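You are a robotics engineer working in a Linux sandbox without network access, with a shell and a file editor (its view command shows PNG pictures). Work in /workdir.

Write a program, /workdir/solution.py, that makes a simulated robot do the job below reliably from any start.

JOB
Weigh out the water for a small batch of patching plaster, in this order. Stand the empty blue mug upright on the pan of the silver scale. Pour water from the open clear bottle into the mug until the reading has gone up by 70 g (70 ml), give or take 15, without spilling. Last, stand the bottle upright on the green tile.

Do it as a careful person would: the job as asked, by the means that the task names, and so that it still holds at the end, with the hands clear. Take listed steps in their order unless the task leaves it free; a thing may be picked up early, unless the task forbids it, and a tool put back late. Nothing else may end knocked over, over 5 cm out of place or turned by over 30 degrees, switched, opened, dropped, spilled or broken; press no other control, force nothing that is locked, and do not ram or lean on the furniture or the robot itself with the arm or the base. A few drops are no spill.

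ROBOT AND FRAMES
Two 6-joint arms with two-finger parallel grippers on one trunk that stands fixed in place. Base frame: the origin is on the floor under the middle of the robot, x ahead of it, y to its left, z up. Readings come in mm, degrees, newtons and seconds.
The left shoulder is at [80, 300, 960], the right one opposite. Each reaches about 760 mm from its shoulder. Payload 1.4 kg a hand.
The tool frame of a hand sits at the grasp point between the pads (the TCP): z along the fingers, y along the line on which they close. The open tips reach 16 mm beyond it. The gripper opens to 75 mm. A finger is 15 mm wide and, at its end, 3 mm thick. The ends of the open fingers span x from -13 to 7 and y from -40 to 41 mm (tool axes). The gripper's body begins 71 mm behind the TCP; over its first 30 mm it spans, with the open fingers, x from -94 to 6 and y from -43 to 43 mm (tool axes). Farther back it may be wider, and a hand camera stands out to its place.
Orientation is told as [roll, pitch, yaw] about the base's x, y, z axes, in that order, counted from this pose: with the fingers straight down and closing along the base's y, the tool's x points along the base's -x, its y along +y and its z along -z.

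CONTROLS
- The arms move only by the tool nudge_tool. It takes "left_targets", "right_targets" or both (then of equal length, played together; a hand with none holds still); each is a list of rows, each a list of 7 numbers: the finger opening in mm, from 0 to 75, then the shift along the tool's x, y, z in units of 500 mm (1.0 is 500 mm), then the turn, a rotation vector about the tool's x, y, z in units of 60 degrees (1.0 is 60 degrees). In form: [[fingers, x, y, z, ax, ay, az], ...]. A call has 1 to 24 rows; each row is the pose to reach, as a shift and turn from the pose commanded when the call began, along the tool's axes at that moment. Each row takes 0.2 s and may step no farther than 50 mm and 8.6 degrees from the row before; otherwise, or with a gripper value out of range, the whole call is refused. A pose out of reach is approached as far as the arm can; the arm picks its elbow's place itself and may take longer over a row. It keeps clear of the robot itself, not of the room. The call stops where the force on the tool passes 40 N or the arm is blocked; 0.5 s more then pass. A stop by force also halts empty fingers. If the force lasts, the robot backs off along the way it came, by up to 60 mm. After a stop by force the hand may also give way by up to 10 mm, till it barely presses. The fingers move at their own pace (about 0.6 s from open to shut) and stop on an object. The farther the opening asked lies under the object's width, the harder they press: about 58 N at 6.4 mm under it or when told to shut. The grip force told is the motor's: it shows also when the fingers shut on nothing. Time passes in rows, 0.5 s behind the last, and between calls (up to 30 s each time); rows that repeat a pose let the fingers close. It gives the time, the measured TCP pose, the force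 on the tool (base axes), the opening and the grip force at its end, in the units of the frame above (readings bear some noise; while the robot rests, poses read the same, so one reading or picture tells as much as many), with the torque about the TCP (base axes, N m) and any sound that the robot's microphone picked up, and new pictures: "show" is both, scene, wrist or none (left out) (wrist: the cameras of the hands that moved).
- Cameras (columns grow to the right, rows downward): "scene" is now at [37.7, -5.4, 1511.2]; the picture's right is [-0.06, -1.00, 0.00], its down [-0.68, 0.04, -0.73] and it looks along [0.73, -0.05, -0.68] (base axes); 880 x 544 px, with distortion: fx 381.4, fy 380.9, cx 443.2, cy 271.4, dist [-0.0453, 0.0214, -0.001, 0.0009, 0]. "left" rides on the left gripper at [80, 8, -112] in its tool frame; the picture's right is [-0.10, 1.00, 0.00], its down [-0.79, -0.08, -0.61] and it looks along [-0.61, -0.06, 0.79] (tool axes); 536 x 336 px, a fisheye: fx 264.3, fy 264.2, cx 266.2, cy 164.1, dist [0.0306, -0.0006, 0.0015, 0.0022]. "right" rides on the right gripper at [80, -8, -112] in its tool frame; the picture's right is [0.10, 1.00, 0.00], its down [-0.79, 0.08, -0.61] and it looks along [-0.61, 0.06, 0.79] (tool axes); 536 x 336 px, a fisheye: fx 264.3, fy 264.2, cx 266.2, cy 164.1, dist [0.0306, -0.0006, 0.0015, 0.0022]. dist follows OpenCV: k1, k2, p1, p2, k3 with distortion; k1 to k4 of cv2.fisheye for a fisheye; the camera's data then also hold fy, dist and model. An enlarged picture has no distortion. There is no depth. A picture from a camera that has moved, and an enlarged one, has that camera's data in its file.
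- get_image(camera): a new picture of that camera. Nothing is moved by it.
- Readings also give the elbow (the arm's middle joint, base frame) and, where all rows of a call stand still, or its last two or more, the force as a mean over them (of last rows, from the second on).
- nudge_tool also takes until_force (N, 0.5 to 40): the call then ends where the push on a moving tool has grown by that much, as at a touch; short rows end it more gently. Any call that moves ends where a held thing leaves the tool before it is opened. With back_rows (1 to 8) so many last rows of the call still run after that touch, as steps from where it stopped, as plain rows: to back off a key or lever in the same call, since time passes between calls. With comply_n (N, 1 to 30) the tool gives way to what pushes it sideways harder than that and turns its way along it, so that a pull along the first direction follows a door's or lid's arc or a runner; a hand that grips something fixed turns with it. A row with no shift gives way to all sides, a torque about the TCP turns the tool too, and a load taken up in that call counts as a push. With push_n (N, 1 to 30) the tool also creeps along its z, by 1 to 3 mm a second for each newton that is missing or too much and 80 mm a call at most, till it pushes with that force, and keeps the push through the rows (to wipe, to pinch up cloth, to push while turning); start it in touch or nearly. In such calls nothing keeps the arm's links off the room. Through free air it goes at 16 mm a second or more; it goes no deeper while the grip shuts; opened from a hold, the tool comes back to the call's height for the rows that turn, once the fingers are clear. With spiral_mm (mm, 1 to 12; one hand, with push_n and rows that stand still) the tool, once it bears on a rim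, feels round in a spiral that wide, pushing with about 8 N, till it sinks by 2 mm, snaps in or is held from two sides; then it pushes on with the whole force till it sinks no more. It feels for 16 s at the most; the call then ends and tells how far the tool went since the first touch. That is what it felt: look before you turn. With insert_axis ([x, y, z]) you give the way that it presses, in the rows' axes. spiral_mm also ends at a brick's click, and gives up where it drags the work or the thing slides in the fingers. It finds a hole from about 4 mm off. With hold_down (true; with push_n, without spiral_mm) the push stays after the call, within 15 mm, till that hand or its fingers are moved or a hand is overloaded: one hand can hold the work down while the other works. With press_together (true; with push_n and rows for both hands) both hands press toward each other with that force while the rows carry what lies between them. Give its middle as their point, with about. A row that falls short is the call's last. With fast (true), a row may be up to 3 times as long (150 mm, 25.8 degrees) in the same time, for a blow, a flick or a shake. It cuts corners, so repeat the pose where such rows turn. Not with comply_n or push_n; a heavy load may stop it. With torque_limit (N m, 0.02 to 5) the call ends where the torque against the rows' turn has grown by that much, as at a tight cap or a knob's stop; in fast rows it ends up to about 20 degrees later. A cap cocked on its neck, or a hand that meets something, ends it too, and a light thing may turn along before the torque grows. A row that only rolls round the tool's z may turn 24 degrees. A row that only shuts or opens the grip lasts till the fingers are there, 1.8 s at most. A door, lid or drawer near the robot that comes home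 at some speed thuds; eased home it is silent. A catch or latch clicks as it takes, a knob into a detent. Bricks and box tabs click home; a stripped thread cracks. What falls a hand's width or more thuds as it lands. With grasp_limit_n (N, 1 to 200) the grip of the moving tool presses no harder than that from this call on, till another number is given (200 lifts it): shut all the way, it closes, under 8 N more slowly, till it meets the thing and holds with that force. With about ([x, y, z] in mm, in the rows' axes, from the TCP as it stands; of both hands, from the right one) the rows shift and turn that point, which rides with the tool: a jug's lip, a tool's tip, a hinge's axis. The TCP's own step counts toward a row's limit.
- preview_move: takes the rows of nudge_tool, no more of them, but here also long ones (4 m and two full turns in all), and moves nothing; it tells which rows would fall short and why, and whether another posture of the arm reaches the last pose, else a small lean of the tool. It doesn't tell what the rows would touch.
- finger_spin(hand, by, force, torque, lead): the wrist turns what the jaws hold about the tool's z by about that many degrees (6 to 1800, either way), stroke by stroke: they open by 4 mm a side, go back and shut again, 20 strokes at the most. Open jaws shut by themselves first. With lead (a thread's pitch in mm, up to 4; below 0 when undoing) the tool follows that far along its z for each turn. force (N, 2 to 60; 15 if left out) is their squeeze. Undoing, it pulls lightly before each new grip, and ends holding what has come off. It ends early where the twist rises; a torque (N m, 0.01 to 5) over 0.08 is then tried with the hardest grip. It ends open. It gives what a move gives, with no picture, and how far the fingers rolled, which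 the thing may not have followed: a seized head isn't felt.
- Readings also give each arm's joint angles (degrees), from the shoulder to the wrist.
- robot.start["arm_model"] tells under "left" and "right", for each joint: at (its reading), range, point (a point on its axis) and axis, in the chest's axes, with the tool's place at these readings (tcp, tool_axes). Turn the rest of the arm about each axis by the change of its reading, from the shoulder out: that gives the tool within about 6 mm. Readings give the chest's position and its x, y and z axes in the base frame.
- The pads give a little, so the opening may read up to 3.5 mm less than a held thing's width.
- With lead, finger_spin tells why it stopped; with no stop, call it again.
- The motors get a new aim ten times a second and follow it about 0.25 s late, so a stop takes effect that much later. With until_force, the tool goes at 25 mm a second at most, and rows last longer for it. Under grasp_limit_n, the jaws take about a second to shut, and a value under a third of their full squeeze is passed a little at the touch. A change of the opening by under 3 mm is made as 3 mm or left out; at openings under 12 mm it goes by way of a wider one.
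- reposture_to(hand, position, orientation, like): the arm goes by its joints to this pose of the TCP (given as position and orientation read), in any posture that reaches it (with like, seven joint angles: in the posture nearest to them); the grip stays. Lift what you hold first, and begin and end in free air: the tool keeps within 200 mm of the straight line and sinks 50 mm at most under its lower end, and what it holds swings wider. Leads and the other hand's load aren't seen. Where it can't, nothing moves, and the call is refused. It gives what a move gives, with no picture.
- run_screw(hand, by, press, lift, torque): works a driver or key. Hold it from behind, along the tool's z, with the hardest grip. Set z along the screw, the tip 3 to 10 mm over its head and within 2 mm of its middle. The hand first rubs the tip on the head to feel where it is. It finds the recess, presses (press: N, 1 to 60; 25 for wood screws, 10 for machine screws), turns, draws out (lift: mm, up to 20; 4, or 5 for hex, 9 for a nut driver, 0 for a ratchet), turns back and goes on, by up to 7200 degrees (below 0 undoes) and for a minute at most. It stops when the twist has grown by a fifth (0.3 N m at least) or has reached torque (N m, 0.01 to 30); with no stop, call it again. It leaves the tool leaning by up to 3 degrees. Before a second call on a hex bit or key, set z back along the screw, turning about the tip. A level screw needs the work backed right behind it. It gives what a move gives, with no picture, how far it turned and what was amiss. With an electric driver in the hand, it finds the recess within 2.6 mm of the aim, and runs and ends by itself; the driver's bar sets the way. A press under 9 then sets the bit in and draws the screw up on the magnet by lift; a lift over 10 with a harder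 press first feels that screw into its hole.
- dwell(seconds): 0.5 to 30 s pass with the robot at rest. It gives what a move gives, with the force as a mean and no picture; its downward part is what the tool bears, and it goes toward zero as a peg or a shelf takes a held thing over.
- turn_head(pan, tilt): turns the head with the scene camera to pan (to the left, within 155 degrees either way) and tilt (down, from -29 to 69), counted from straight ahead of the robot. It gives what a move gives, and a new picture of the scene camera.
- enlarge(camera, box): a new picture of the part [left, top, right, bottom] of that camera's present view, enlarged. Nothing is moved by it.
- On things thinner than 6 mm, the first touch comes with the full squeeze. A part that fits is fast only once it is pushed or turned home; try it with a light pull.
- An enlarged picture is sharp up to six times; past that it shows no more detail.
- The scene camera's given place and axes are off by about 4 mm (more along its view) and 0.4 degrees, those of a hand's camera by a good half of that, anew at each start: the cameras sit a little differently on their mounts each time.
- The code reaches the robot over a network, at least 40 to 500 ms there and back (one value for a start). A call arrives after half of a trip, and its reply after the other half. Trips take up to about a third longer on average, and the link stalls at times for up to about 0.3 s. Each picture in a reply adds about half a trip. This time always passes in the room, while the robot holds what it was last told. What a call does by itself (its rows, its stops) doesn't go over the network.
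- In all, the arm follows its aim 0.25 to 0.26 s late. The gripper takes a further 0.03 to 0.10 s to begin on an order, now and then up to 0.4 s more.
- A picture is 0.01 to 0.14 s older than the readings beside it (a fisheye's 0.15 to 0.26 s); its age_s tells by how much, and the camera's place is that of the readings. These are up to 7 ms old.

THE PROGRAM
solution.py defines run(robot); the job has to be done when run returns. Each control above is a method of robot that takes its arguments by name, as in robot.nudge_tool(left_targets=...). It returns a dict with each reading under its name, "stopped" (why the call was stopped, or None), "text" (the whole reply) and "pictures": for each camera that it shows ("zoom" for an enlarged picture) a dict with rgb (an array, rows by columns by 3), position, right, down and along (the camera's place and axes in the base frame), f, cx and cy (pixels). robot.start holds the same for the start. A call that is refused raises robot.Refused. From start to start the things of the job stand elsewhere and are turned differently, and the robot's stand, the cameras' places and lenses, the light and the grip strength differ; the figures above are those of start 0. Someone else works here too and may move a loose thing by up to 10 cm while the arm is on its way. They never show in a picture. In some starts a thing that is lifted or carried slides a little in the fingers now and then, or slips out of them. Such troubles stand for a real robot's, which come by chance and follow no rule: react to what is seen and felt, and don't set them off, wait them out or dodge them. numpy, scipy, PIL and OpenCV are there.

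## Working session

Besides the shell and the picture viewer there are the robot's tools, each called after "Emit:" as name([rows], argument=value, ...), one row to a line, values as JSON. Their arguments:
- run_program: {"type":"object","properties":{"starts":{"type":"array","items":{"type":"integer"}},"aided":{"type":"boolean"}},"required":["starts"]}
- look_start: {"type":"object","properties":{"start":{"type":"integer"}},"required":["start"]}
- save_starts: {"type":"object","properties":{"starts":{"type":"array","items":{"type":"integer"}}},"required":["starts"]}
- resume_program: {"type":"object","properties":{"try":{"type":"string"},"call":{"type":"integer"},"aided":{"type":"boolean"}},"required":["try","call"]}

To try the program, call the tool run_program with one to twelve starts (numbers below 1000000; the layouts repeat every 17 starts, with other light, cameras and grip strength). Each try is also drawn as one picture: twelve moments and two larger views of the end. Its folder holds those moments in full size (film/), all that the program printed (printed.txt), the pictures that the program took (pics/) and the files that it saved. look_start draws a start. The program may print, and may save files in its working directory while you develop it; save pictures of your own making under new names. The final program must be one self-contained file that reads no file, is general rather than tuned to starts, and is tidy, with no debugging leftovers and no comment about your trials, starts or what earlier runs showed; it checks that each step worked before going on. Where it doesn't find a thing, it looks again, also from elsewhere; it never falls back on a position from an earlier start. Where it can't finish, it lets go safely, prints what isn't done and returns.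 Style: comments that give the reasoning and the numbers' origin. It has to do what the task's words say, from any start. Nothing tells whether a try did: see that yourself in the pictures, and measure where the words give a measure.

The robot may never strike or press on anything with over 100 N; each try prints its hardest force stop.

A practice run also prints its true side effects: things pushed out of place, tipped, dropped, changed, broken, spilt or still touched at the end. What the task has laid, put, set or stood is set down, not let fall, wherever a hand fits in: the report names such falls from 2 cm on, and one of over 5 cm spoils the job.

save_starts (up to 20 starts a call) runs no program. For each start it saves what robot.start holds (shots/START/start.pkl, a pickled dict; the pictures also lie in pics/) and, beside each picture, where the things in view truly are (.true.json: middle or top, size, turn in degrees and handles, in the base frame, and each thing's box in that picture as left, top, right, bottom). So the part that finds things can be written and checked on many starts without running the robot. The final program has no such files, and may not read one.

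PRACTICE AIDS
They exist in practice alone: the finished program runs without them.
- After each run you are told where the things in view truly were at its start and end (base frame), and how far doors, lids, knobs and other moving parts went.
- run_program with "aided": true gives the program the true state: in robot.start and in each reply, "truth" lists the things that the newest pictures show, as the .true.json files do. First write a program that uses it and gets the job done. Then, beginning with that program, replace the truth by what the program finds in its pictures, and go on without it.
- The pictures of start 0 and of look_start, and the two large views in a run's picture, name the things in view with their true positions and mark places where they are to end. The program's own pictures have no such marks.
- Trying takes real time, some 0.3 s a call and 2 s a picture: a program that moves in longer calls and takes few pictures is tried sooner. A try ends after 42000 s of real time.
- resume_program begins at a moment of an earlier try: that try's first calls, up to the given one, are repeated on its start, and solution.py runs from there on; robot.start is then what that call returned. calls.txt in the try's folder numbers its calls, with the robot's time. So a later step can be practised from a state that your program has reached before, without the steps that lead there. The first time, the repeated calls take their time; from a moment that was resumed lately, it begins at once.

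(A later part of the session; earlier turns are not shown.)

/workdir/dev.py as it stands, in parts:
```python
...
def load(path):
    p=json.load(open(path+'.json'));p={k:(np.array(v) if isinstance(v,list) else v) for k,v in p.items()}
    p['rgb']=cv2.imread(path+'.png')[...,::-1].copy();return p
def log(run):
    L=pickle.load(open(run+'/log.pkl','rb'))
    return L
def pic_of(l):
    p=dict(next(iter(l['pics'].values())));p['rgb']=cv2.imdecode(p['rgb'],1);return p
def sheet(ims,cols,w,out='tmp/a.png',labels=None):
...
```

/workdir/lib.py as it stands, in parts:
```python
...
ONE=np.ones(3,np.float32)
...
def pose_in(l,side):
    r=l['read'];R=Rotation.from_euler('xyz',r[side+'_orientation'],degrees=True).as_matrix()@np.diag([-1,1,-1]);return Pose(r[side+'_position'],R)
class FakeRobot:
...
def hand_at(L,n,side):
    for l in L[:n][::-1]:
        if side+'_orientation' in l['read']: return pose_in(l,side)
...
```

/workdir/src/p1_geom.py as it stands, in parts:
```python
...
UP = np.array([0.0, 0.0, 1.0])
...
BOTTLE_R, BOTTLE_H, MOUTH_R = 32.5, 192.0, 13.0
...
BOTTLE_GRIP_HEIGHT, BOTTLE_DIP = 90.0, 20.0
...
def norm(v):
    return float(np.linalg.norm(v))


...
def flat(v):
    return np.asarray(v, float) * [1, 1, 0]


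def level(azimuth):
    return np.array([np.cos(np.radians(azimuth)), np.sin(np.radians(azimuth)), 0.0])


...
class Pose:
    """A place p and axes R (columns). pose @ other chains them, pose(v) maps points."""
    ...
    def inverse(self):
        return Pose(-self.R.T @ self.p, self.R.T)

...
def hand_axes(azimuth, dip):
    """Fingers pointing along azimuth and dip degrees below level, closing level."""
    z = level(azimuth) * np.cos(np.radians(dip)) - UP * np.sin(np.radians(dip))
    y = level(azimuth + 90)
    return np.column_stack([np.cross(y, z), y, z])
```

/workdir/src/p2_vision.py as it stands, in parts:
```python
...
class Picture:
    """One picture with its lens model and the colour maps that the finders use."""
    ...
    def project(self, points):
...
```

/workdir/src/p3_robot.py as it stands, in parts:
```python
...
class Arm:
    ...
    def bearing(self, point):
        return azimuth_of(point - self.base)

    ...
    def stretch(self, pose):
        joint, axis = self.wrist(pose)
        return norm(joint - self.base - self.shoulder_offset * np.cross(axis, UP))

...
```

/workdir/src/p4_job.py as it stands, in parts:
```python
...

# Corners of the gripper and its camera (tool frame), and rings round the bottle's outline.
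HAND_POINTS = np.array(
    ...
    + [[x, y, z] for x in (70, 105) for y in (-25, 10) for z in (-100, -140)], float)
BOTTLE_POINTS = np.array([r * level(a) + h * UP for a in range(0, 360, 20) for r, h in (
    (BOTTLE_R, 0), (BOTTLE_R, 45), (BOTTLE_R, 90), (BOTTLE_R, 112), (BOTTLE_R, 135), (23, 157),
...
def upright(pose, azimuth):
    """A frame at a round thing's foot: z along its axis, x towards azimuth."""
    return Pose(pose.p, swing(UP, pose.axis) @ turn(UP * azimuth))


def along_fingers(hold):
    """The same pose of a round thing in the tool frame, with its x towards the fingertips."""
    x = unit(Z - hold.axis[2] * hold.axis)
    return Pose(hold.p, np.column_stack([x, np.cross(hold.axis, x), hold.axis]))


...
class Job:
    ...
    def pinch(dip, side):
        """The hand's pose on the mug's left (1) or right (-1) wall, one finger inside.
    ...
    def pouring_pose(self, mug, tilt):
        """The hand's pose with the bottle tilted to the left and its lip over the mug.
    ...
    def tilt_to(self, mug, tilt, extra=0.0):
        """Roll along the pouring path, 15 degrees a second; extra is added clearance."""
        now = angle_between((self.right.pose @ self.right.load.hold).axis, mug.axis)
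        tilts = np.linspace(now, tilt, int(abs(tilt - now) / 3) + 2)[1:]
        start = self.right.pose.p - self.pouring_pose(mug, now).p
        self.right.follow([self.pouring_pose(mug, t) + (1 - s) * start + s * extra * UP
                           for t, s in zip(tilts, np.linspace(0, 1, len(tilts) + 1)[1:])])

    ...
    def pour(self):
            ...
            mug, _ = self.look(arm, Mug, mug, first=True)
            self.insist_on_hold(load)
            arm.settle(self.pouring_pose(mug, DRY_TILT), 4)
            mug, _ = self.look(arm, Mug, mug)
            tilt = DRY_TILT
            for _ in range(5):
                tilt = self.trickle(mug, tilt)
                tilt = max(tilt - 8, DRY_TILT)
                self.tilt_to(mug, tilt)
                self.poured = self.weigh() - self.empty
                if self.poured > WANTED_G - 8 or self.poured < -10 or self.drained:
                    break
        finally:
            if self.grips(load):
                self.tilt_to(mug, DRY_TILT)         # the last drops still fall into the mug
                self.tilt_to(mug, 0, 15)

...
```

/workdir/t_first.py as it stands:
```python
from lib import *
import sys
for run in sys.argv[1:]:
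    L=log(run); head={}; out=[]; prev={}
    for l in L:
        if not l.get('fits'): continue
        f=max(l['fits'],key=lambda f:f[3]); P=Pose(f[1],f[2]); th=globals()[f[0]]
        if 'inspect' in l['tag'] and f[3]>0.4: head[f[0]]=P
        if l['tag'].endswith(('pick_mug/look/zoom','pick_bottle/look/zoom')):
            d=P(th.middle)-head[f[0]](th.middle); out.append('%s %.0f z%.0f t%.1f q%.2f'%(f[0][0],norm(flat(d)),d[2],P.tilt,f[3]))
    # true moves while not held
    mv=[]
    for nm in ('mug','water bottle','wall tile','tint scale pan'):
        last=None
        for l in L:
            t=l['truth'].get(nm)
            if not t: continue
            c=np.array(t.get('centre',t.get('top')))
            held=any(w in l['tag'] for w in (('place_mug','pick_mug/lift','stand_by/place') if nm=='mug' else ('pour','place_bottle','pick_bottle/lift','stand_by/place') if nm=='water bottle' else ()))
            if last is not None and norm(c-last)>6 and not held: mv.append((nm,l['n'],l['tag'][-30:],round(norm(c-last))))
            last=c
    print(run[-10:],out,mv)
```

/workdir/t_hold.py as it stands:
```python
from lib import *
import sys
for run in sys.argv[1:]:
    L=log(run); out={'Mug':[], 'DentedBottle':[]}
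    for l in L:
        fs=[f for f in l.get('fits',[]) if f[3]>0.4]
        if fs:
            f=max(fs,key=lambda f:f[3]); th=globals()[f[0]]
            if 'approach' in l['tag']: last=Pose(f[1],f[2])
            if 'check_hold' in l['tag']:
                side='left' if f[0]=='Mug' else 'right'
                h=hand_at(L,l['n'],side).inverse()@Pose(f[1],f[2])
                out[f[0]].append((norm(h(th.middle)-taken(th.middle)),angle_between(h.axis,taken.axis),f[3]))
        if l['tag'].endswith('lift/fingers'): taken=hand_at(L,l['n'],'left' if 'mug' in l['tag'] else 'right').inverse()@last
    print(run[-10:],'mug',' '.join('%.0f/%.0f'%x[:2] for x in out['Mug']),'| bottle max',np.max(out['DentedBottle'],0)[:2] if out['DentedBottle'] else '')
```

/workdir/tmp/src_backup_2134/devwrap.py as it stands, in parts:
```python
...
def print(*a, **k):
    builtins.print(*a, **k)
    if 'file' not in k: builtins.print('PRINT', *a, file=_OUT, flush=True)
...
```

```bash
cd /workdir; python summ.py runs/013_* 2>&1 | grep -v "stops \[\]" | cut -c1-420 | grep -v weigh; python summ.py runs/013_start111 runs/013_start140 | grep weigh;  python t_first.py runs/013_*; python t_hold.py runs/013_*
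```

```text
== runs/013_start11 t 221.7 calls 224 ['Done: 69 g of water.']
  pour 0@90 2@91 11@92 19@93 30@94 48@95 58@95 63@95 66@95 67@95 68@95 71@95 dt 1.9
  lip [ 10.2 -12.6  48.6] range [ 1.8  2.6 13. ]
  mug-pan [ 4.  -6.3] bottle-tile [ -5.  -7. 100.]
== runs/013_start111 t 278.1 calls 325 ['Done: 68 g of water.']
  pour 0@90 107@92 8@83 7@75 7@76 7@77 25@78 9@78 7@70 7@72 7@74 7@75 7@76 7@77 7@78 7@79 7@81 7@81 7@82 7@83 7@84 7@85 7@86 7@87 7@88 7@90 11@90 13@92 19@93 27@94 39@94 47@95 56@95 61@95 66@95 70@95 dt 1.2
  lip [  7.8 -14.7  47.3] range [ 2.7  6.1 12.7]
  mug-pan [4.  1.3] bottle-tile [  3.8   1.7 100. ]
== runs/013_start113 t 182.0 calls 236 ['Done: 69 g of water.']
  pour 0@91 3@91 11@93 28@94 36@94 42@94 46@94 51@95 60@95 65@95 68@95 70@95 72@95 dt 1.1
  lip [  5.8 -14.3  49.5] range [1.  2.8 5.3]
  mug-pan [ 5.9 -0.7] bottle-tile [ -5.   1. 100.]
== runs/013_start116 t 204.4 calls 229 ["Looking afresh, because the mug isn't where it was seen.", 'Done: 70 g of water.']
  pour 0@90 2@91 11@92 20@93 33@94 41@94 48@95 55@95 60@95 65@95 68@95 70@95 72@95 dt 1.5
  lip [  7.7 -14.8  49.6] range [1.7 1.9 3.4]
  mug-pan [ 6.8 10. ] bottle-tile [  1.   -0.2 100. ]
== runs/013_start122 t 194.0 calls 231 ['Done: 72 g of water.']
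  pour 0@90 2@91 8@92 19@93 28@93 34@94 None@95 47@95 53@95 60@95 64@95 67@95 69@96 74@96 dt 1.5
  lip [ -0.3 -15.4  49.2] range [1.6 1.7 5.7]
  mug-pan [ 1.  -9.8] bottle-tile [ -2.6   1.1 100. ]
== runs/013_start133 t 245.4 calls 214 ['Done: 69 g of water.']
  pour 0@90 4@91 14@92 25@93 35@94 45@94 56@95 64@95 69@95 dt 1.7
  lip [  6.7 -13.7  46.1] range [1.4 1.5 3.7]
  mug-pan [7.  7.7] bottle-tile [ -0.2  -1.  100. ]
== runs/013_start139 t 270.9 calls 215 ['Done: 69 g of water.']
  pour 0@90 1@91 15@92 27@93 39@94 49@95 59@95 66@95 71@95 dt 1.9
  lip [  0.7 -14.6  51.5] range [2.1 2.7 7.4]
  mug-pan [ 0.6 -5.8] bottle-tile [ -2.4   3.3 100. ]
== runs/013_start140 t 290.4 calls 399 ['Looking afresh, because the scale shows no steady reading.', 'Done: 69 g of water.']
  pour 0@91 47@91 6@54 6@55 6@59 6@60 6@62 6@64 6@66 6@68 6@70 6@73 6@75 6@75 6@76 6@78 6@78 6@80 6@81 6@81 6@83 6@83 6@85 6@86 6@86 6@88 6@88 6@90 10@91 11@92 17@93 24@94 33@95 45@95 53@95 58@95 63@95 65@95 68@95 70@95 71@95 72@95 dt 1.1
  lip [  3.3 -13.9  44.8] range [1.9 3.6 5.7]
  mug-pan [ 5.1 -6.4] bottle-tile [  2.  -1. 100.]
== runs/013_start145 t 167.4 calls 211 ['Done: 70 g of water.']
  pour 0@91 4@92 14@93 23@93 32@93 37@94 42@95 50@96 59@96 65@96 69@96 72@95 dt 0.9
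  lip [ 11.  -11.7  45.8] range [1.4 1.5 6. ]
  mug-pan [ 8.3 -2.2] bottle-tile [  1.3  -1.8 100. ]
== runs/013_start150 t 173.0 calls 239 ['Done: 70 g of water.']
  pour 0@90 3@92 13@93 19@93 25@94 34@95 45@95 52@95 56@95 60@95 63@95 65@95 67@95 68@95 69@95 72@95 dt 1.0
  lip [  5.1 -14.1  44. ] range [1.6 1.7 4.7]
  mug-pan [6.1 5.7] bottle-tile [ -2.1   4.5 100. ]
  weigh [300, 300, 378, 366, 360, 333, 331, 323, 322, 307, 307, 308, 307, 390, 380, 376, 372, 368, 368, 368, 368]
  weigh [300, 300, 423, 378, 408, 382, 370, 366, 363, 359, 306, 306, 369, 369, 369, 369]
13_start11 ['M 3 z-26 t6.6 q0.96', 'B 3 z26 t4.0 q0.93'] []
3_start111 ['M 6 z1 t2.0 q0.99', 'B 2 z10 t1.9 q0.96'] []
3_start113 ['M 12 z-32 t6.8 q0.97', 'B 11 z22 t4.2 q0.96'] []
3_start116 ['M 59 z16 t2.3 q0.87', 'M 4 z15 t2.5 q0.91', 'B 9 z17 t2.2 q0.96'] [('mug', 8, 'next_step/pick_mug/move', 64)]
3_start122 ['M 5 z-19 t3.7 q0.90', 'B 13 z-8 t2.9 q0.96'] []
3_start133 ['M 6 z23 t3.0 q0.91', 'B 12 z19 t1.9 q0.95'] []
3_start139 ['M 5 z-20 t4.5 q0.88', 'B 4 z-3 t2.8 q0.96'] []
3_start140 ['M 5 z-16 t5.3 q0.89', 'B 11 z-9 t2.6 q0.97', 'B 11 z-9 t2.5 q0.96'] []
3_start145 ['M 7 z5 t2.0 q0.98', 'B 9 z16 t2.2 q0.96'] []
3_start150 ['M 8 z24 t2.9 q0.91', 'B 14 z15 t1.8 q0.96'] []
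13_start11 mug 3/3 3/3 5/8 5/8 5/8 | bottle max [7.3 4.8]
3_start111 mug 2/7 2/7 12/20 12/20 12/20 | bottle max [10.5  5.4]
3_start113 mug 7/5 7/6 7/5 7/5 9/5 | bottle max [6. 2.]
3_start116 mug 2/8 2/8 2/8 3/8 | bottle max [10.4  9.7]
3_start122 mug 5/2 5/2 5/2 5/2 | bottle max [5.3 2.2]
3_start133 mug 3/4 3/4 3/4 3/4 | bottle max [3.4 5.9]
3_start139 mug 4/2 4/2 3/1 3/2 | bottle max [6.9 1.2]
3_start140 mug 2/5 1/5 2/4 2/5 | bottle max [11.9  6.4]
3_start145 mug 3/2 4/2 4/2 4/2 | bottle max [3.1 1.6]
3_start150 mug 4/1 4/1 3/1 4/1 | bottle max [5.9 3.4]
```

```bash
cd /workdir && for r in 111 140; do python - <<EOF
from lib import *
L=log('runs/013_start$r')
k=[l['n'] for l in L if l.get('grams') and 'watch' in l['tag'] and l['grams']>330][0]
print(k)
for l in L[k-8:k+22]:
    b=l['truth']['water bottle']; r=l['read']
    print(l['n'],l['t'],l['tag'].split('pour/')[-1],l.get('grams',''),b['centre'],b['tilt'],l['truth']['mug']['centre'],r.get('right_position',''),r.get('right_contact_force',''),r.get('right_joint angles',[])[3:])
EOF
done
```

```text
167
160 150.7 trickle/move  [710.0, 24.0, 1065.0] 90 [624.0, 114.0, 960.0] [712.1, 15.4, 1076.3] [2.4, 2.2, -1.1] [41.5, -16.6, 114.1, -87.4]
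161 150.7 trickle/watch/zoom 300 [710.0, 24.0, 1065.0] 90 [624.0, 114.0, 960.0]   []
162 150.7 trickle/insist_on_hold/check_hold/zoom  [710.0, 24.0, 1065.0] 90 [624.0, 114.0, 960.0]   []
163 152.4 trickle/move  [710.0, 24.0, 1067.0] 90 [624.0, 114.0, 960.0] [711.5, 16.8, 1078.0] [0.3, -1.0, -1.0] [41.5, -17.2, 114.2, -88.1]
164 152.4 trickle/watch/zoom 300 [710.0, 24.0, 1067.0] 90 [624.0, 114.0, 960.0]   []
165 152.4 trickle/insist_on_hold/check_hold/zoom  [710.0, 24.0, 1067.0] 90 [624.0, 114.0, 960.0]   []
166 154.1 trickle/move  [710.0, 25.0, 1064.0] 92 [624.0, 114.0, 960.0] [711.2, 17.4, 1075.7] [8.2, 6.2, -0.3] [42.8, -19.2, 113.9, -89.4]
167 154.1 trickle/watch/zoom 407 [710.0, 25.0, 1064.0] 92 [624.0, 114.0, 960.0]   []
168 155.8 tilt_to  [711.0, 21.0, 1053.0] 84 [624.0, 114.0, 960.0] [712.3, 14.3, 1064.0] [1.8, 1.3, -2.4] [42.5, -14.8, 113.5, -81.1]
169 155.8 weigh/zoom 378 [711.0, 21.0, 1053.0] 84 [624.0, 114.0, 960.0]   []
170 157.6 weigh  [711.0, 21.0, 1053.0] 84 [624.0, 114.0, 960.0] [712.3, 14.2, 1063.8] [2.0, 2.0, -2.5] [42.5, -14.7, 113.5, -81.1]
171 157.6 weigh/zoom 366 [711.0, 21.0, 1053.0] 84 [624.0, 114.0, 960.0]   []
172 159.3 weigh  [711.0, 21.0, 1053.0] 84 [623.0, 114.0, 960.0] [712.3, 14.2, 1063.8] [3.4, 1.3, -2.5] [42.5, -14.7, 113.5, -81.1]
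173 159.3 weigh/zoom 360 [711.0, 21.0, 1053.0] 84 [623.0, 114.0, 960.0]   []
174 161.1 weigh  [711.0, 21.0, 1053.0] 84 [623.0, 114.0, 960.0] [711.9, 14.7, 1064.0] [4.2, 3.4, -1.7] [42.4, -14.4, 113.6, -81.1]
175 161.1 weigh/zoom 333 [711.0, 21.0, 1053.0] 84 [623.0, 114.0, 960.0]   []
176 162.8 weigh  [711.0, 21.0, 1053.0] 84 [623.0, 114.0, 960.0] [711.9, 14.8, 1063.7] [3.3, 2.3, -0.8] [42.4, -14.4, 113.6, -81.1]
177 162.8 weigh/zoom 331 [711.0, 21.0, 1053.0] 84 [623.0, 114.0, 960.0]   []
178 164.6 weigh  [711.0, 21.0, 1053.0] 84 [623.0, 114.0, 960.0] [711.9, 14.8, 1063.7] [2.6, 1.2, -3.2] [42.4, -14.3, 113.6, -81.1]
179 164.6 weigh/zoom 323 [711.0, 21.0, 1053.0] 84 [623.0, 114.0, 960.0]   []
180 166.3 weigh  [711.0, 21.0, 1053.0] 84 [623.0, 114.0, 960.0] [711.9, 14.8, 1063.7] [2.9, 1.0, -3.2] [42.4, -14.3, 113.6, -81.1]
181 166.3 weigh/zoom 322 [711.0, 21.0, 1053.0] 84 [623.0, 114.0, 960.0]   []
182 167.6 trickle/move  [710.0, 23.0, 1055.0] 83 [623.0, 114.0, 960.0] [711.4, 16.6, 1065.6] [9.2, 4.7, -2.7] [41.2, -11.8, 112.9, -80.6]
183 167.6 trickle/watch/zoom 308 [710.0, 23.0, 1055.0] 83 [623.0, 114.0, 960.0]   []
184 169.3 tilt_to  [708.0, 25.0, 1054.0] 75 [623.0, 114.0, 960.0] [709.6, 18.8, 1062.4] [-3.4, -2.2, -3.2] [38.7, -6.6, 112.3, -71.7]
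185 169.3 weigh/zoom 307 [708.0, 25.0, 1054.0] 75 [623.0, 114.0, 960.0]   []
186 171.0 weigh  [708.0, 25.0, 1054.0] 75 [623.0, 114.0, 960.0] [709.7, 18.7, 1062.4] [-4.6, -2.8, -4.1] [38.6, -6.6, 112.3, -71.7]
187 171.0 weigh/zoom 307 [708.0, 25.0, 1054.0] 75 [623.0, 114.0, 960.0]   []
188 172.4 trickle/move  [708.0, 25.0, 1061.0] 75 [623.0, 114.0, 960.0] [709.6, 18.7, 1069.6] [4.4, 3.0, -0.5] [37.2, -5.7, 112.3, -71.8]
189 172.4 trickle/watch/zoom 307 [708.0, 25.0, 1061.0] 75 [623.0, 114.0, 960.0]   []
171
164 124.2 trickle/move  [694.0, -92.0, 1063.0] 90 [648.0, 24.0, 960.0] [707.7, -87.7, 1053.8] [-6.5, -5.0, 0.0] [71.6, -27.2, 109.9, -88.1]
165 124.2 trickle/watch/zoom 300 [694.0, -92.0, 1062.0] 90 [648.0, 24.0, 960.0]   []
166 124.2 trickle/insist_on_hold/check_hold/zoom  [694.0, -92.0, 1062.0] 90 [648.0, 24.0, 960.0]   []
167 125.3 trickle/move  [693.0, -91.0, 1065.0] 91 [648.0, 24.0, 960.0] [707.0, -87.2, 1055.5] [-5.7, -3.0, -1.3] [72.1, -28.9, 110.0, -89.1]
168 125.3 trickle/watch/zoom 300 [693.0, -91.0, 1065.0] 91 [648.0, 24.0, 960.0]   []
169 125.3 trickle/insist_on_hold/check_hold/zoom  [693.0, -91.0, 1065.0] 91 [648.0, 24.0, 960.0]   []
170 126.4 trickle/move  [693.0, -90.0, 1065.0] 91 [648.0, 24.0, 960.0] [707.2, -86.5, 1056.3] [-3.5, -2.5, -0.8] [72.1, -28.9, 109.7, -90.0]
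171 126.4 trickle/watch/zoom 347 [693.0, -90.0, 1065.0] 91 [648.0, 24.0, 960.0]   []
172 127.8 tilt_to  [694.0, -92.0, 1056.0] 85 [648.0, 25.0, 960.0] [708.2, -88.1, 1047.0] [-0.5, -0.3, -2.0] [71.4, -26.1, 109.7, -82.9]
173 127.8 weigh/zoom 423 [694.0, -92.0, 1056.0] 85 [648.0, 25.0, 960.0]   []
174 129.2 weigh  [695.0, -92.0, 1056.0] 85 [648.0, 25.0, 960.0] [708.3, -88.1, 1046.9] [0.0, -0.5, -2.7] [71.4, -26.1, 109.7, -82.9]
175 129.2 weigh/zoom 378 [695.0, -92.0, 1056.0] 85 [648.0, 25.0, 960.0]   []
176 130.5 weigh  [694.0, -92.0, 1056.0] 85 [648.0, 25.0, 960.0] [708.2, -88.2, 1047.0] [1.8, 0.4, -1.9] [71.3, -26.0, 109.7, -82.8]
177 130.5 weigh/zoom 408 [694.0, -92.0, 1056.0] 85 [648.0, 25.0, 960.0]   []
178 131.9 weigh  [694.0, -92.0, 1055.0] 84 [648.0, 25.0, 960.0] [707.9, -88.0, 1046.6] [1.0, 0.1, -3.0] [71.3, -25.9, 109.7, -82.5]
179 131.9 weigh/zoom 382 [694.0, -92.0, 1055.0] 84 [648.0, 25.0, 960.0]   []
180 133.3 weigh  [694.0, -92.0, 1055.0] 84 [648.0, 25.0, 960.0] [707.9, -88.0, 1046.6] [-0.6, 0.1, -3.0] [71.3, -25.8, 109.7, -82.5]
181 133.3 weigh/zoom 370 [694.0, -92.0, 1055.0] 84 [648.0, 25.0, 960.0]   []
182 134.7 weigh  [694.0, -92.0, 1055.0] 84 [648.0, 25.0, 960.0] [707.9, -88.0, 1046.6] [0.9, 0.1, -1.9] [71.3, -25.8, 109.7, -82.5]
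183 134.7 weigh/zoom 366 [694.0, -92.0, 1055.0] 84 [648.0, 25.0, 960.0]   []
184 136.1 weigh  [694.0, -92.0, 1055.0] 84 [648.0, 25.0, 960.0] [707.9, -88.0, 1046.6] [1.6, 0.3, -2.4] [71.3, -25.7, 109.7, -82.5]
185 136.1 weigh/zoom 363 [694.0, -92.0, 1055.0] 84 [648.0, 25.0, 960.0]   []
186 137.4 weigh  [694.0, -92.0, 1055.0] 84 [648.0, 25.0, 960.0] [707.8, -88.0, 1046.5] [-0.3, -0.3, -2.1] [71.3, -25.7, 109.7, -82.5]
187 137.4 weigh/zoom 359 [694.0, -92.0, 1055.0] 84 [648.0, 25.0, 960.0]   []
188 138.8 weigh  [694.0, -92.0, 1055.0] 84 [648.0, 25.0, 960.0] [707.8, -88.0, 1046.5] [0.2, 0.0, -1.9] [71.3, -25.6, 109.7, -82.4]
189 141.6 tilt_to  [687.0, -75.0, 1038.0] 54 [648.0, 26.0, 960.0] [699.1, -74.2, 1029.0] [-6.7, -3.5, -3.9] [60.6, -0.5, 104.0, -51.7]
190 146.3 tilt_to  [651.0, -105.0, 1138.0] 1 [648.0, 26.0, 960.0] [666.5, -99.0, 1126.7] [-0.4, 0.1, -1.5] [28.5, 37.0, 78.3, -4.3]
191 146.3 stand_by/place/check_hold/zoom  [651.0, -105.0, 1138.0] 1 [648.0, 26.0, 960.0]   []
192 148.4 stand_by/place/move  [677.0, -153.0, 1148.0] 7 [648.0, 26.0, 960.0] [694.3, -149.2, 1136.4] [-9.1, -0.7, -5.3] [40.7, 23.1, 88.7, 0.7]
193 148.4 stand_by/place/check_hold/zoom  [677.0, -153.0, 1148.0] 7 [648.0, 26.0, 960.0]   []
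```

```bash
cd /workdir && rm -f tmp/a.png && python - <<'EOF'
from lib import *
A=log('runs/013_start140');B=log('runs/013_start111')
sheet([pic_of(l)['rgb'] for l in (A[167],A[170],A[168],B[163],B[166],B[164])],3,430,'tmp/a.png',['140:168','140:171','140:169 hand','111:164','111:167','111:165 hand'])
EOF
```

```text
(no output)
```

View /workdir/tmp/a.png

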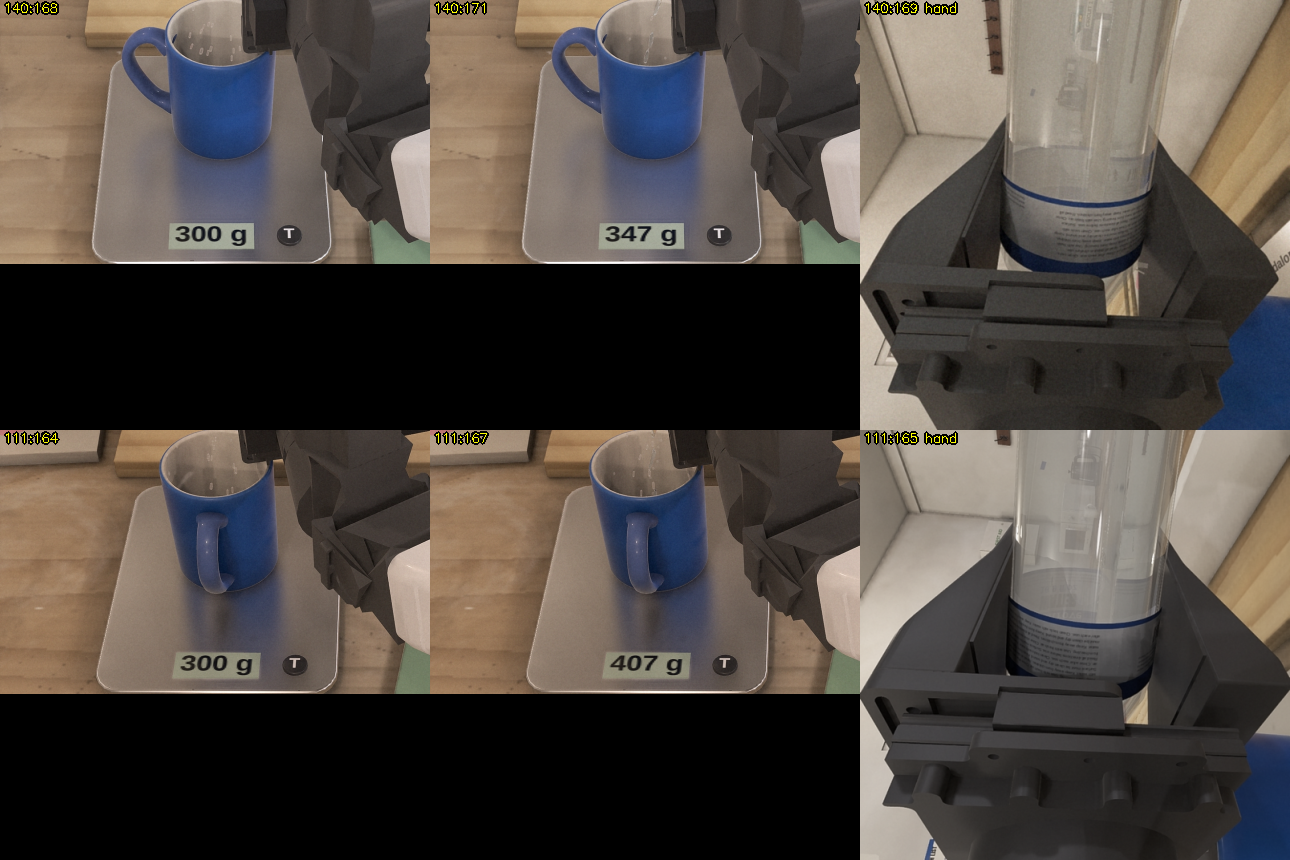

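```bash
cd /workdir && rm -f tmp/a.png && python - <<'EOF'
from lib import *
import pickle
st=pickle.load(open('shots/140/start.pkl','rb'))
ims=[]
d=st['pictures']['right']; ims.append(d)
L=log('runs/009_start8'); l=[l for l in L if l['tag'].endswith('check_hold/wide')][0]; ims.append(pic_of(l)); print(l['n'],[x['read']['right_width'] for x in L[:l['n']] if 'right_width' in x['read']][-1])
out=[]
for d in ims:
    im=np.clip((d['rgb'][130:336]/255.)**0.6*300,0,255).astype(np.uint8); im=cv2.resize(im,None,fx=2.2,fy=2.2,interpolation=cv2.INTER_CUBIC)
    for x in range(0,536,50): cv2.line(im,(int(x*2.2),0),(int(x*2.2),10),(255,0,0),1); cv2.putText(im,str(x),(int(x*2.2)+2,20),0,0.4,(255,0,0),1)
    for y in range(150,336,25): cv2.line(im,(0,int((y-130)*2.2)),(10,int((y-130)*2.2)),(255,0,0),1); cv2.putText(im,str(y),(12,int((y-130)*2.2)+4),0,0.4,(255,0,0),1)
    out.append(im)
cv2.imwrite('tmp/a.png',np.vstack(out)[...,::-1])
EOF
```

```text
70 57.2
```

View /workdir/tmp/a.png

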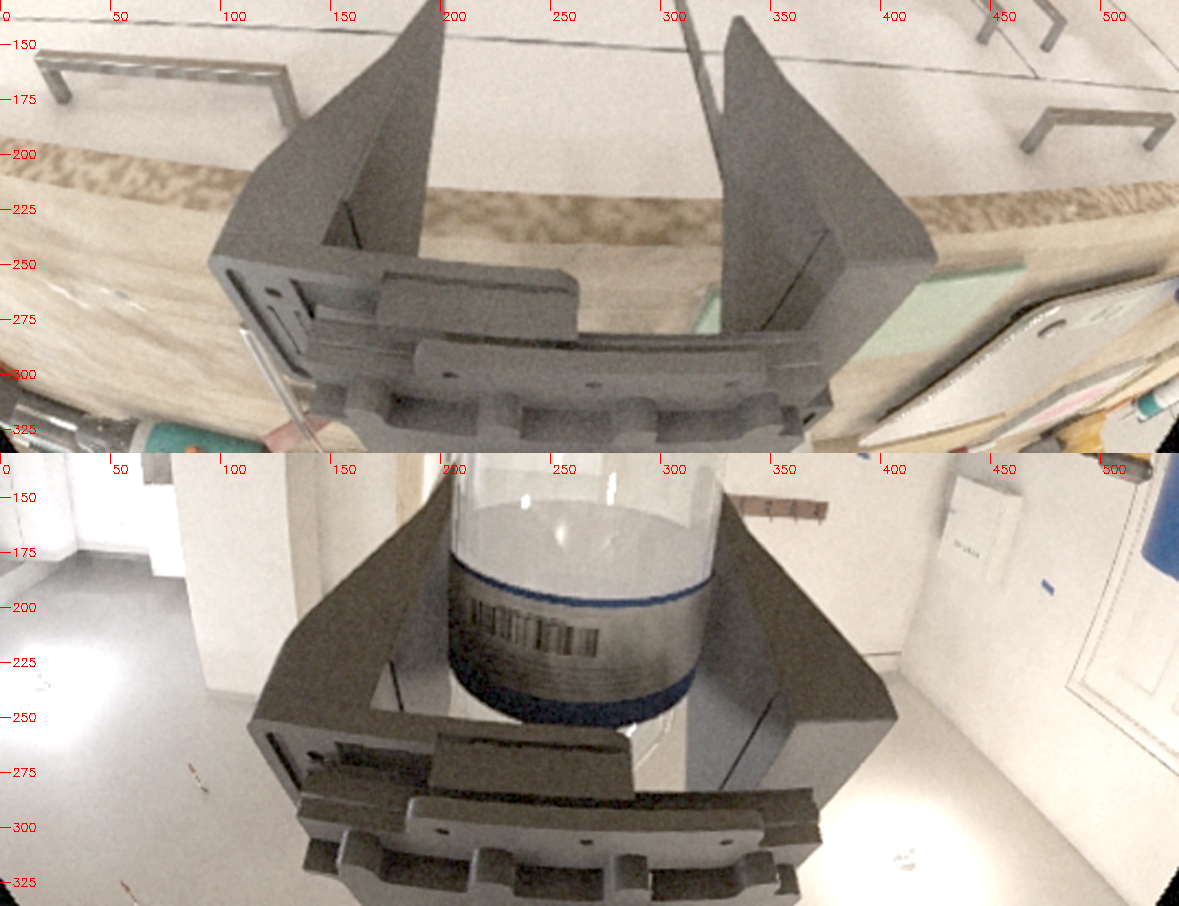

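```bash
cd /workdir && python - <<'EOF'
from lib import *
import pickle
from scipy.optimize import least_squares
st=pickle.load(open('shots/140/start.pkl','rb'))
A=Picture(st['pictures']['right'],ONE); hA=pose_in({'read':st},'right')
L=log('runs/009_start8'); B=Picture(pic_of(L[69]),ONE); hB=hand_at(L,70,'right')
def tri(obs):
    def f(q): return np.concatenate([P.project(h([q[0],s*(q[1]+w/2),q[2]]))-px for P,h,w,s,px in obs])
    r=least_squares(f,[0,30,-60]); return r.x,r.fun
print(tri([(A,hA,75,-1,(95,249)),(A,hA,75,1,(426,249)),(B,hB,57.2,-1,(112.7,253.6)),(B,hB,57.2,1,(408,250))]))
print(tri([(A,hA,75,-1,(116,207)),(B,hB,57.2,-1,(290/2.2,130+(638-453)/2.2))]))
print(tri([(A,hA,75,1,(419,233.6)),(B,hB,57.2,1,(885/2.2,130+(683-453)/2.2))]))
for p in ([6,43,-71],[6,-43,-71],[-94,43,-71],[6,43,-101],[7,40,16]): print(p,A.project(hA(p)))
for x in (0,-20,-40,-60,-80,-94): print(x,A.project(hA([x,70,-66])),A.project(hA([x,-70,-66])))
EOF
```

```text
(array([  4.7,  23.3, -67. ]), array([ 0.2, -9.1,  0.1,  9.1,  2.4, -8.6,  0.8, 10.2]))
(array([ -5.6,  28.3, -43.1]), array([-0.4,  2. ,  0.3, -2. ]))
(array([  5.7,  24.1, -55.7]), array([ 0.,  0., -0., -0.]))
[6, 43, -71] [392.2 268.2]
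[6, -43, -71] [135.1 255.4]
[-94, 43, -71] [319.4 344.7]
[6, 43, -101] [416.4 351.6]
[7, 40, 16] [336.6 132.3]
0 [436.7 261. ] [ 80.7 241.2]
-20 [413.9 284.7] [ 99.  268.5]
-40 [394.7 302.8] [114.2 289.1]
-60 [378.7 316.9] [126.7 305. ]
-80 [365.3 328.1] [137.2 317.4]
-94 [357.2 334.6] [143.4 324.6]
```

```bash
cd /workdir && python - <<'EOF'
p='src/p4_job.py'; s=open(p).read()
a=s[s.index('# Corners of the gripper and its camera'):s.index('BOTTLE_POINTS =')]
s=s.replace(a,'''# The hand with its jaws on the bottle (tool frame): the outer edges of the body, of the fingers'
# roots, which are 27 mm thick, and of their tips; then the camera. And rings round the bottle.
HAND_POINTS = np.array(
    [[x, side * y, z] for end, y, z in ((-94, 45, -101), (-94, 56, -67), (-65, 56, -43), (-13, 33, 16))
     for x in np.linspace(end, 6, 6) for side in (-1, 1)]
    + [[x, y, z] for x in (70, 105) for y in (-25, 10) for z in (-100, -140)], float)
''')
s=s.replace('''                self.tilt_to(mug, tilt)
                self.poured''','''                self.tilt_to(mug, tilt, 6)
                self.poured''')
open(p,'w').write(s)
EOF
cat > t_reach.py <<'EOF'
from lib import *
import json
job=Job(FakeRobot(0)); R,Lf=job.right,job.left
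grip = Pose([3, 0, BOTTLE_GRIP_HEIGHT], hand_axes(0, BOTTLE_DIP))
class Ld: hold=along_fingers(grip.inverse())
R.load=Ld
mug=Pose([600,50,913])
for t in (0,20,40,54,70,84,90,95,108):
    h=job.pouring_pose(mug,t); b=h@Ld.hold; lip=b(BOTTLE_H*UP+MOUTH_R*Y)
    print(t,'tcp z',round(h.p[2]),'lip over rim',round(lip[2]-1008),'foot',b.p.round())
def maxr(f,arm,az):
    r=300
    while arm.stretch(f(arm.base*[1,1,0]+r*level(az)))<arm.LONGEST: r+=2
    return r
print('bottle',maxr(lambda p:upright(Pose(p+895*UP),R.bearing(p))@grip,R,15))
print('pour 0,54,95',[maxr(lambda p:job.pouring_pose(Pose(p+913*UP),t)+(15*UP if t<60 else 0),R,35) for t in (0,54,95)])
for dip in (20,25,32,40,52): print('mug',dip,maxr(lambda p:upright(Pose(p+895*UP),Lf.bearing(p))@job.pinch(dip,1),Lf,-15),maxr(lambda p:upright(Pose(p+943*UP),Lf.bearing(p))@job.pinch(dip,1),Lf,-15))
for n in range(17):
    T={t['name']:t for t in json.load(open(f'shots/{n}/pics/000_scene.true.json'))['things']}
    d=lambda a,p: round(norm(flat(np.array(p)-a.base)))
    print(n,'L: mug',d(Lf,T['mug']['centre']),'pan',d(Lf,T['tint scale pan']['top']),' R: bottle',d(R,T['water bottle']['centre']),'pan',d(R,T['tint scale pan']['top']),'tile',d(R,T['wall tile']['centre']))
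print(T['small mixing paddle'],R.base)
EOF
python t_reach.py
```

```text
0 tcp z 1110 lip over rim 204 foot [ 661.  -45. 1020.]
20 tcp z 1054 lip over rim 137 foot [679. -72. 969.]
40 tcp z 1049 lip over rim 111 foot [691. -91. 980.]
54 tcp z 1060 lip over rim 101 foot [ 695.  -97. 1007.]
70 tcp z 1065 lip over rim 80 foot [ 707. -115. 1034.]
84 tcp z 1072 lip over rim 62 foot [ 711. -121. 1063.]
90 tcp z 1076 lip over rim 55 foot [ 711. -121. 1076.]
95 tcp z 1085 lip over rim 56 foot [ 710. -120. 1093.]
108 tcp z 1108 lip over rim 56 foot [ 704. -110. 1135.]
bottle 714
pour 0,54,95 [634, 704, 728]
mug 20 718 700
mug 25 702 682
mug 32 676 654
mug 40 642 618
mug 52 584 556
0 L: mug 449 pan 581  R: bottle 540 pan 630 tile 380
1 L: mug 489 pan 651  R: bottle 615 pan 651 tile 439
2 L: mug 489 pan 695  R: bottle 631 pan 617 tile 520
3 L: mug 344 pan 541  R: bottle 505 pan 591 tile 379
4 L: mug 501 pan 645  R: bottle 656 pan 658 tile 477
5 L: mug 492 pan 594  R: bottle 525 pan 594 tile 374
6 L: mug 520 pan 605  R: bottle 522 pan 605 tile 372
7 L: mug 528 pan 573  R: bottle 597 pan 624 tile 366
8 L: mug 405 pan 570  R: bottle 518 pan 570 tile 389
9 L: mug 487 pan 608  R: bottle 674 pan 710 tile 530
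10 L: mug 505 pan 564  R: bottle 468 pan 564 tile 344
11 L: mug 524 pan 657  R: bottle 662 pan 701 tile 478
12 L: mug 441 pan 517  R: bottle 566 pan 625 tile 394
13 L: mug 525 pan 609  R: bottle 551 pan 609 tile 411
14 L: mug 417 pan 519  R: bottle 466 pan 526 tile 300
15 L: mug 485 pan 657  R: bottle 677 pan 701 tile 502
16 L: mug 470 pan 589  R: bottle 544 pan 638 tile 378
{'name': 'small mixing paddle', 'centre': [552.0, -400.0, 908.0], 'size': [35.0, 115.0, 35.0], 'yaw': -90.0, 'tilt': 9, 'foot_top_z': [881.0, 934.0], 'box': [691, 323, 718, 333]} [  59.9 -300.   959.9]
```

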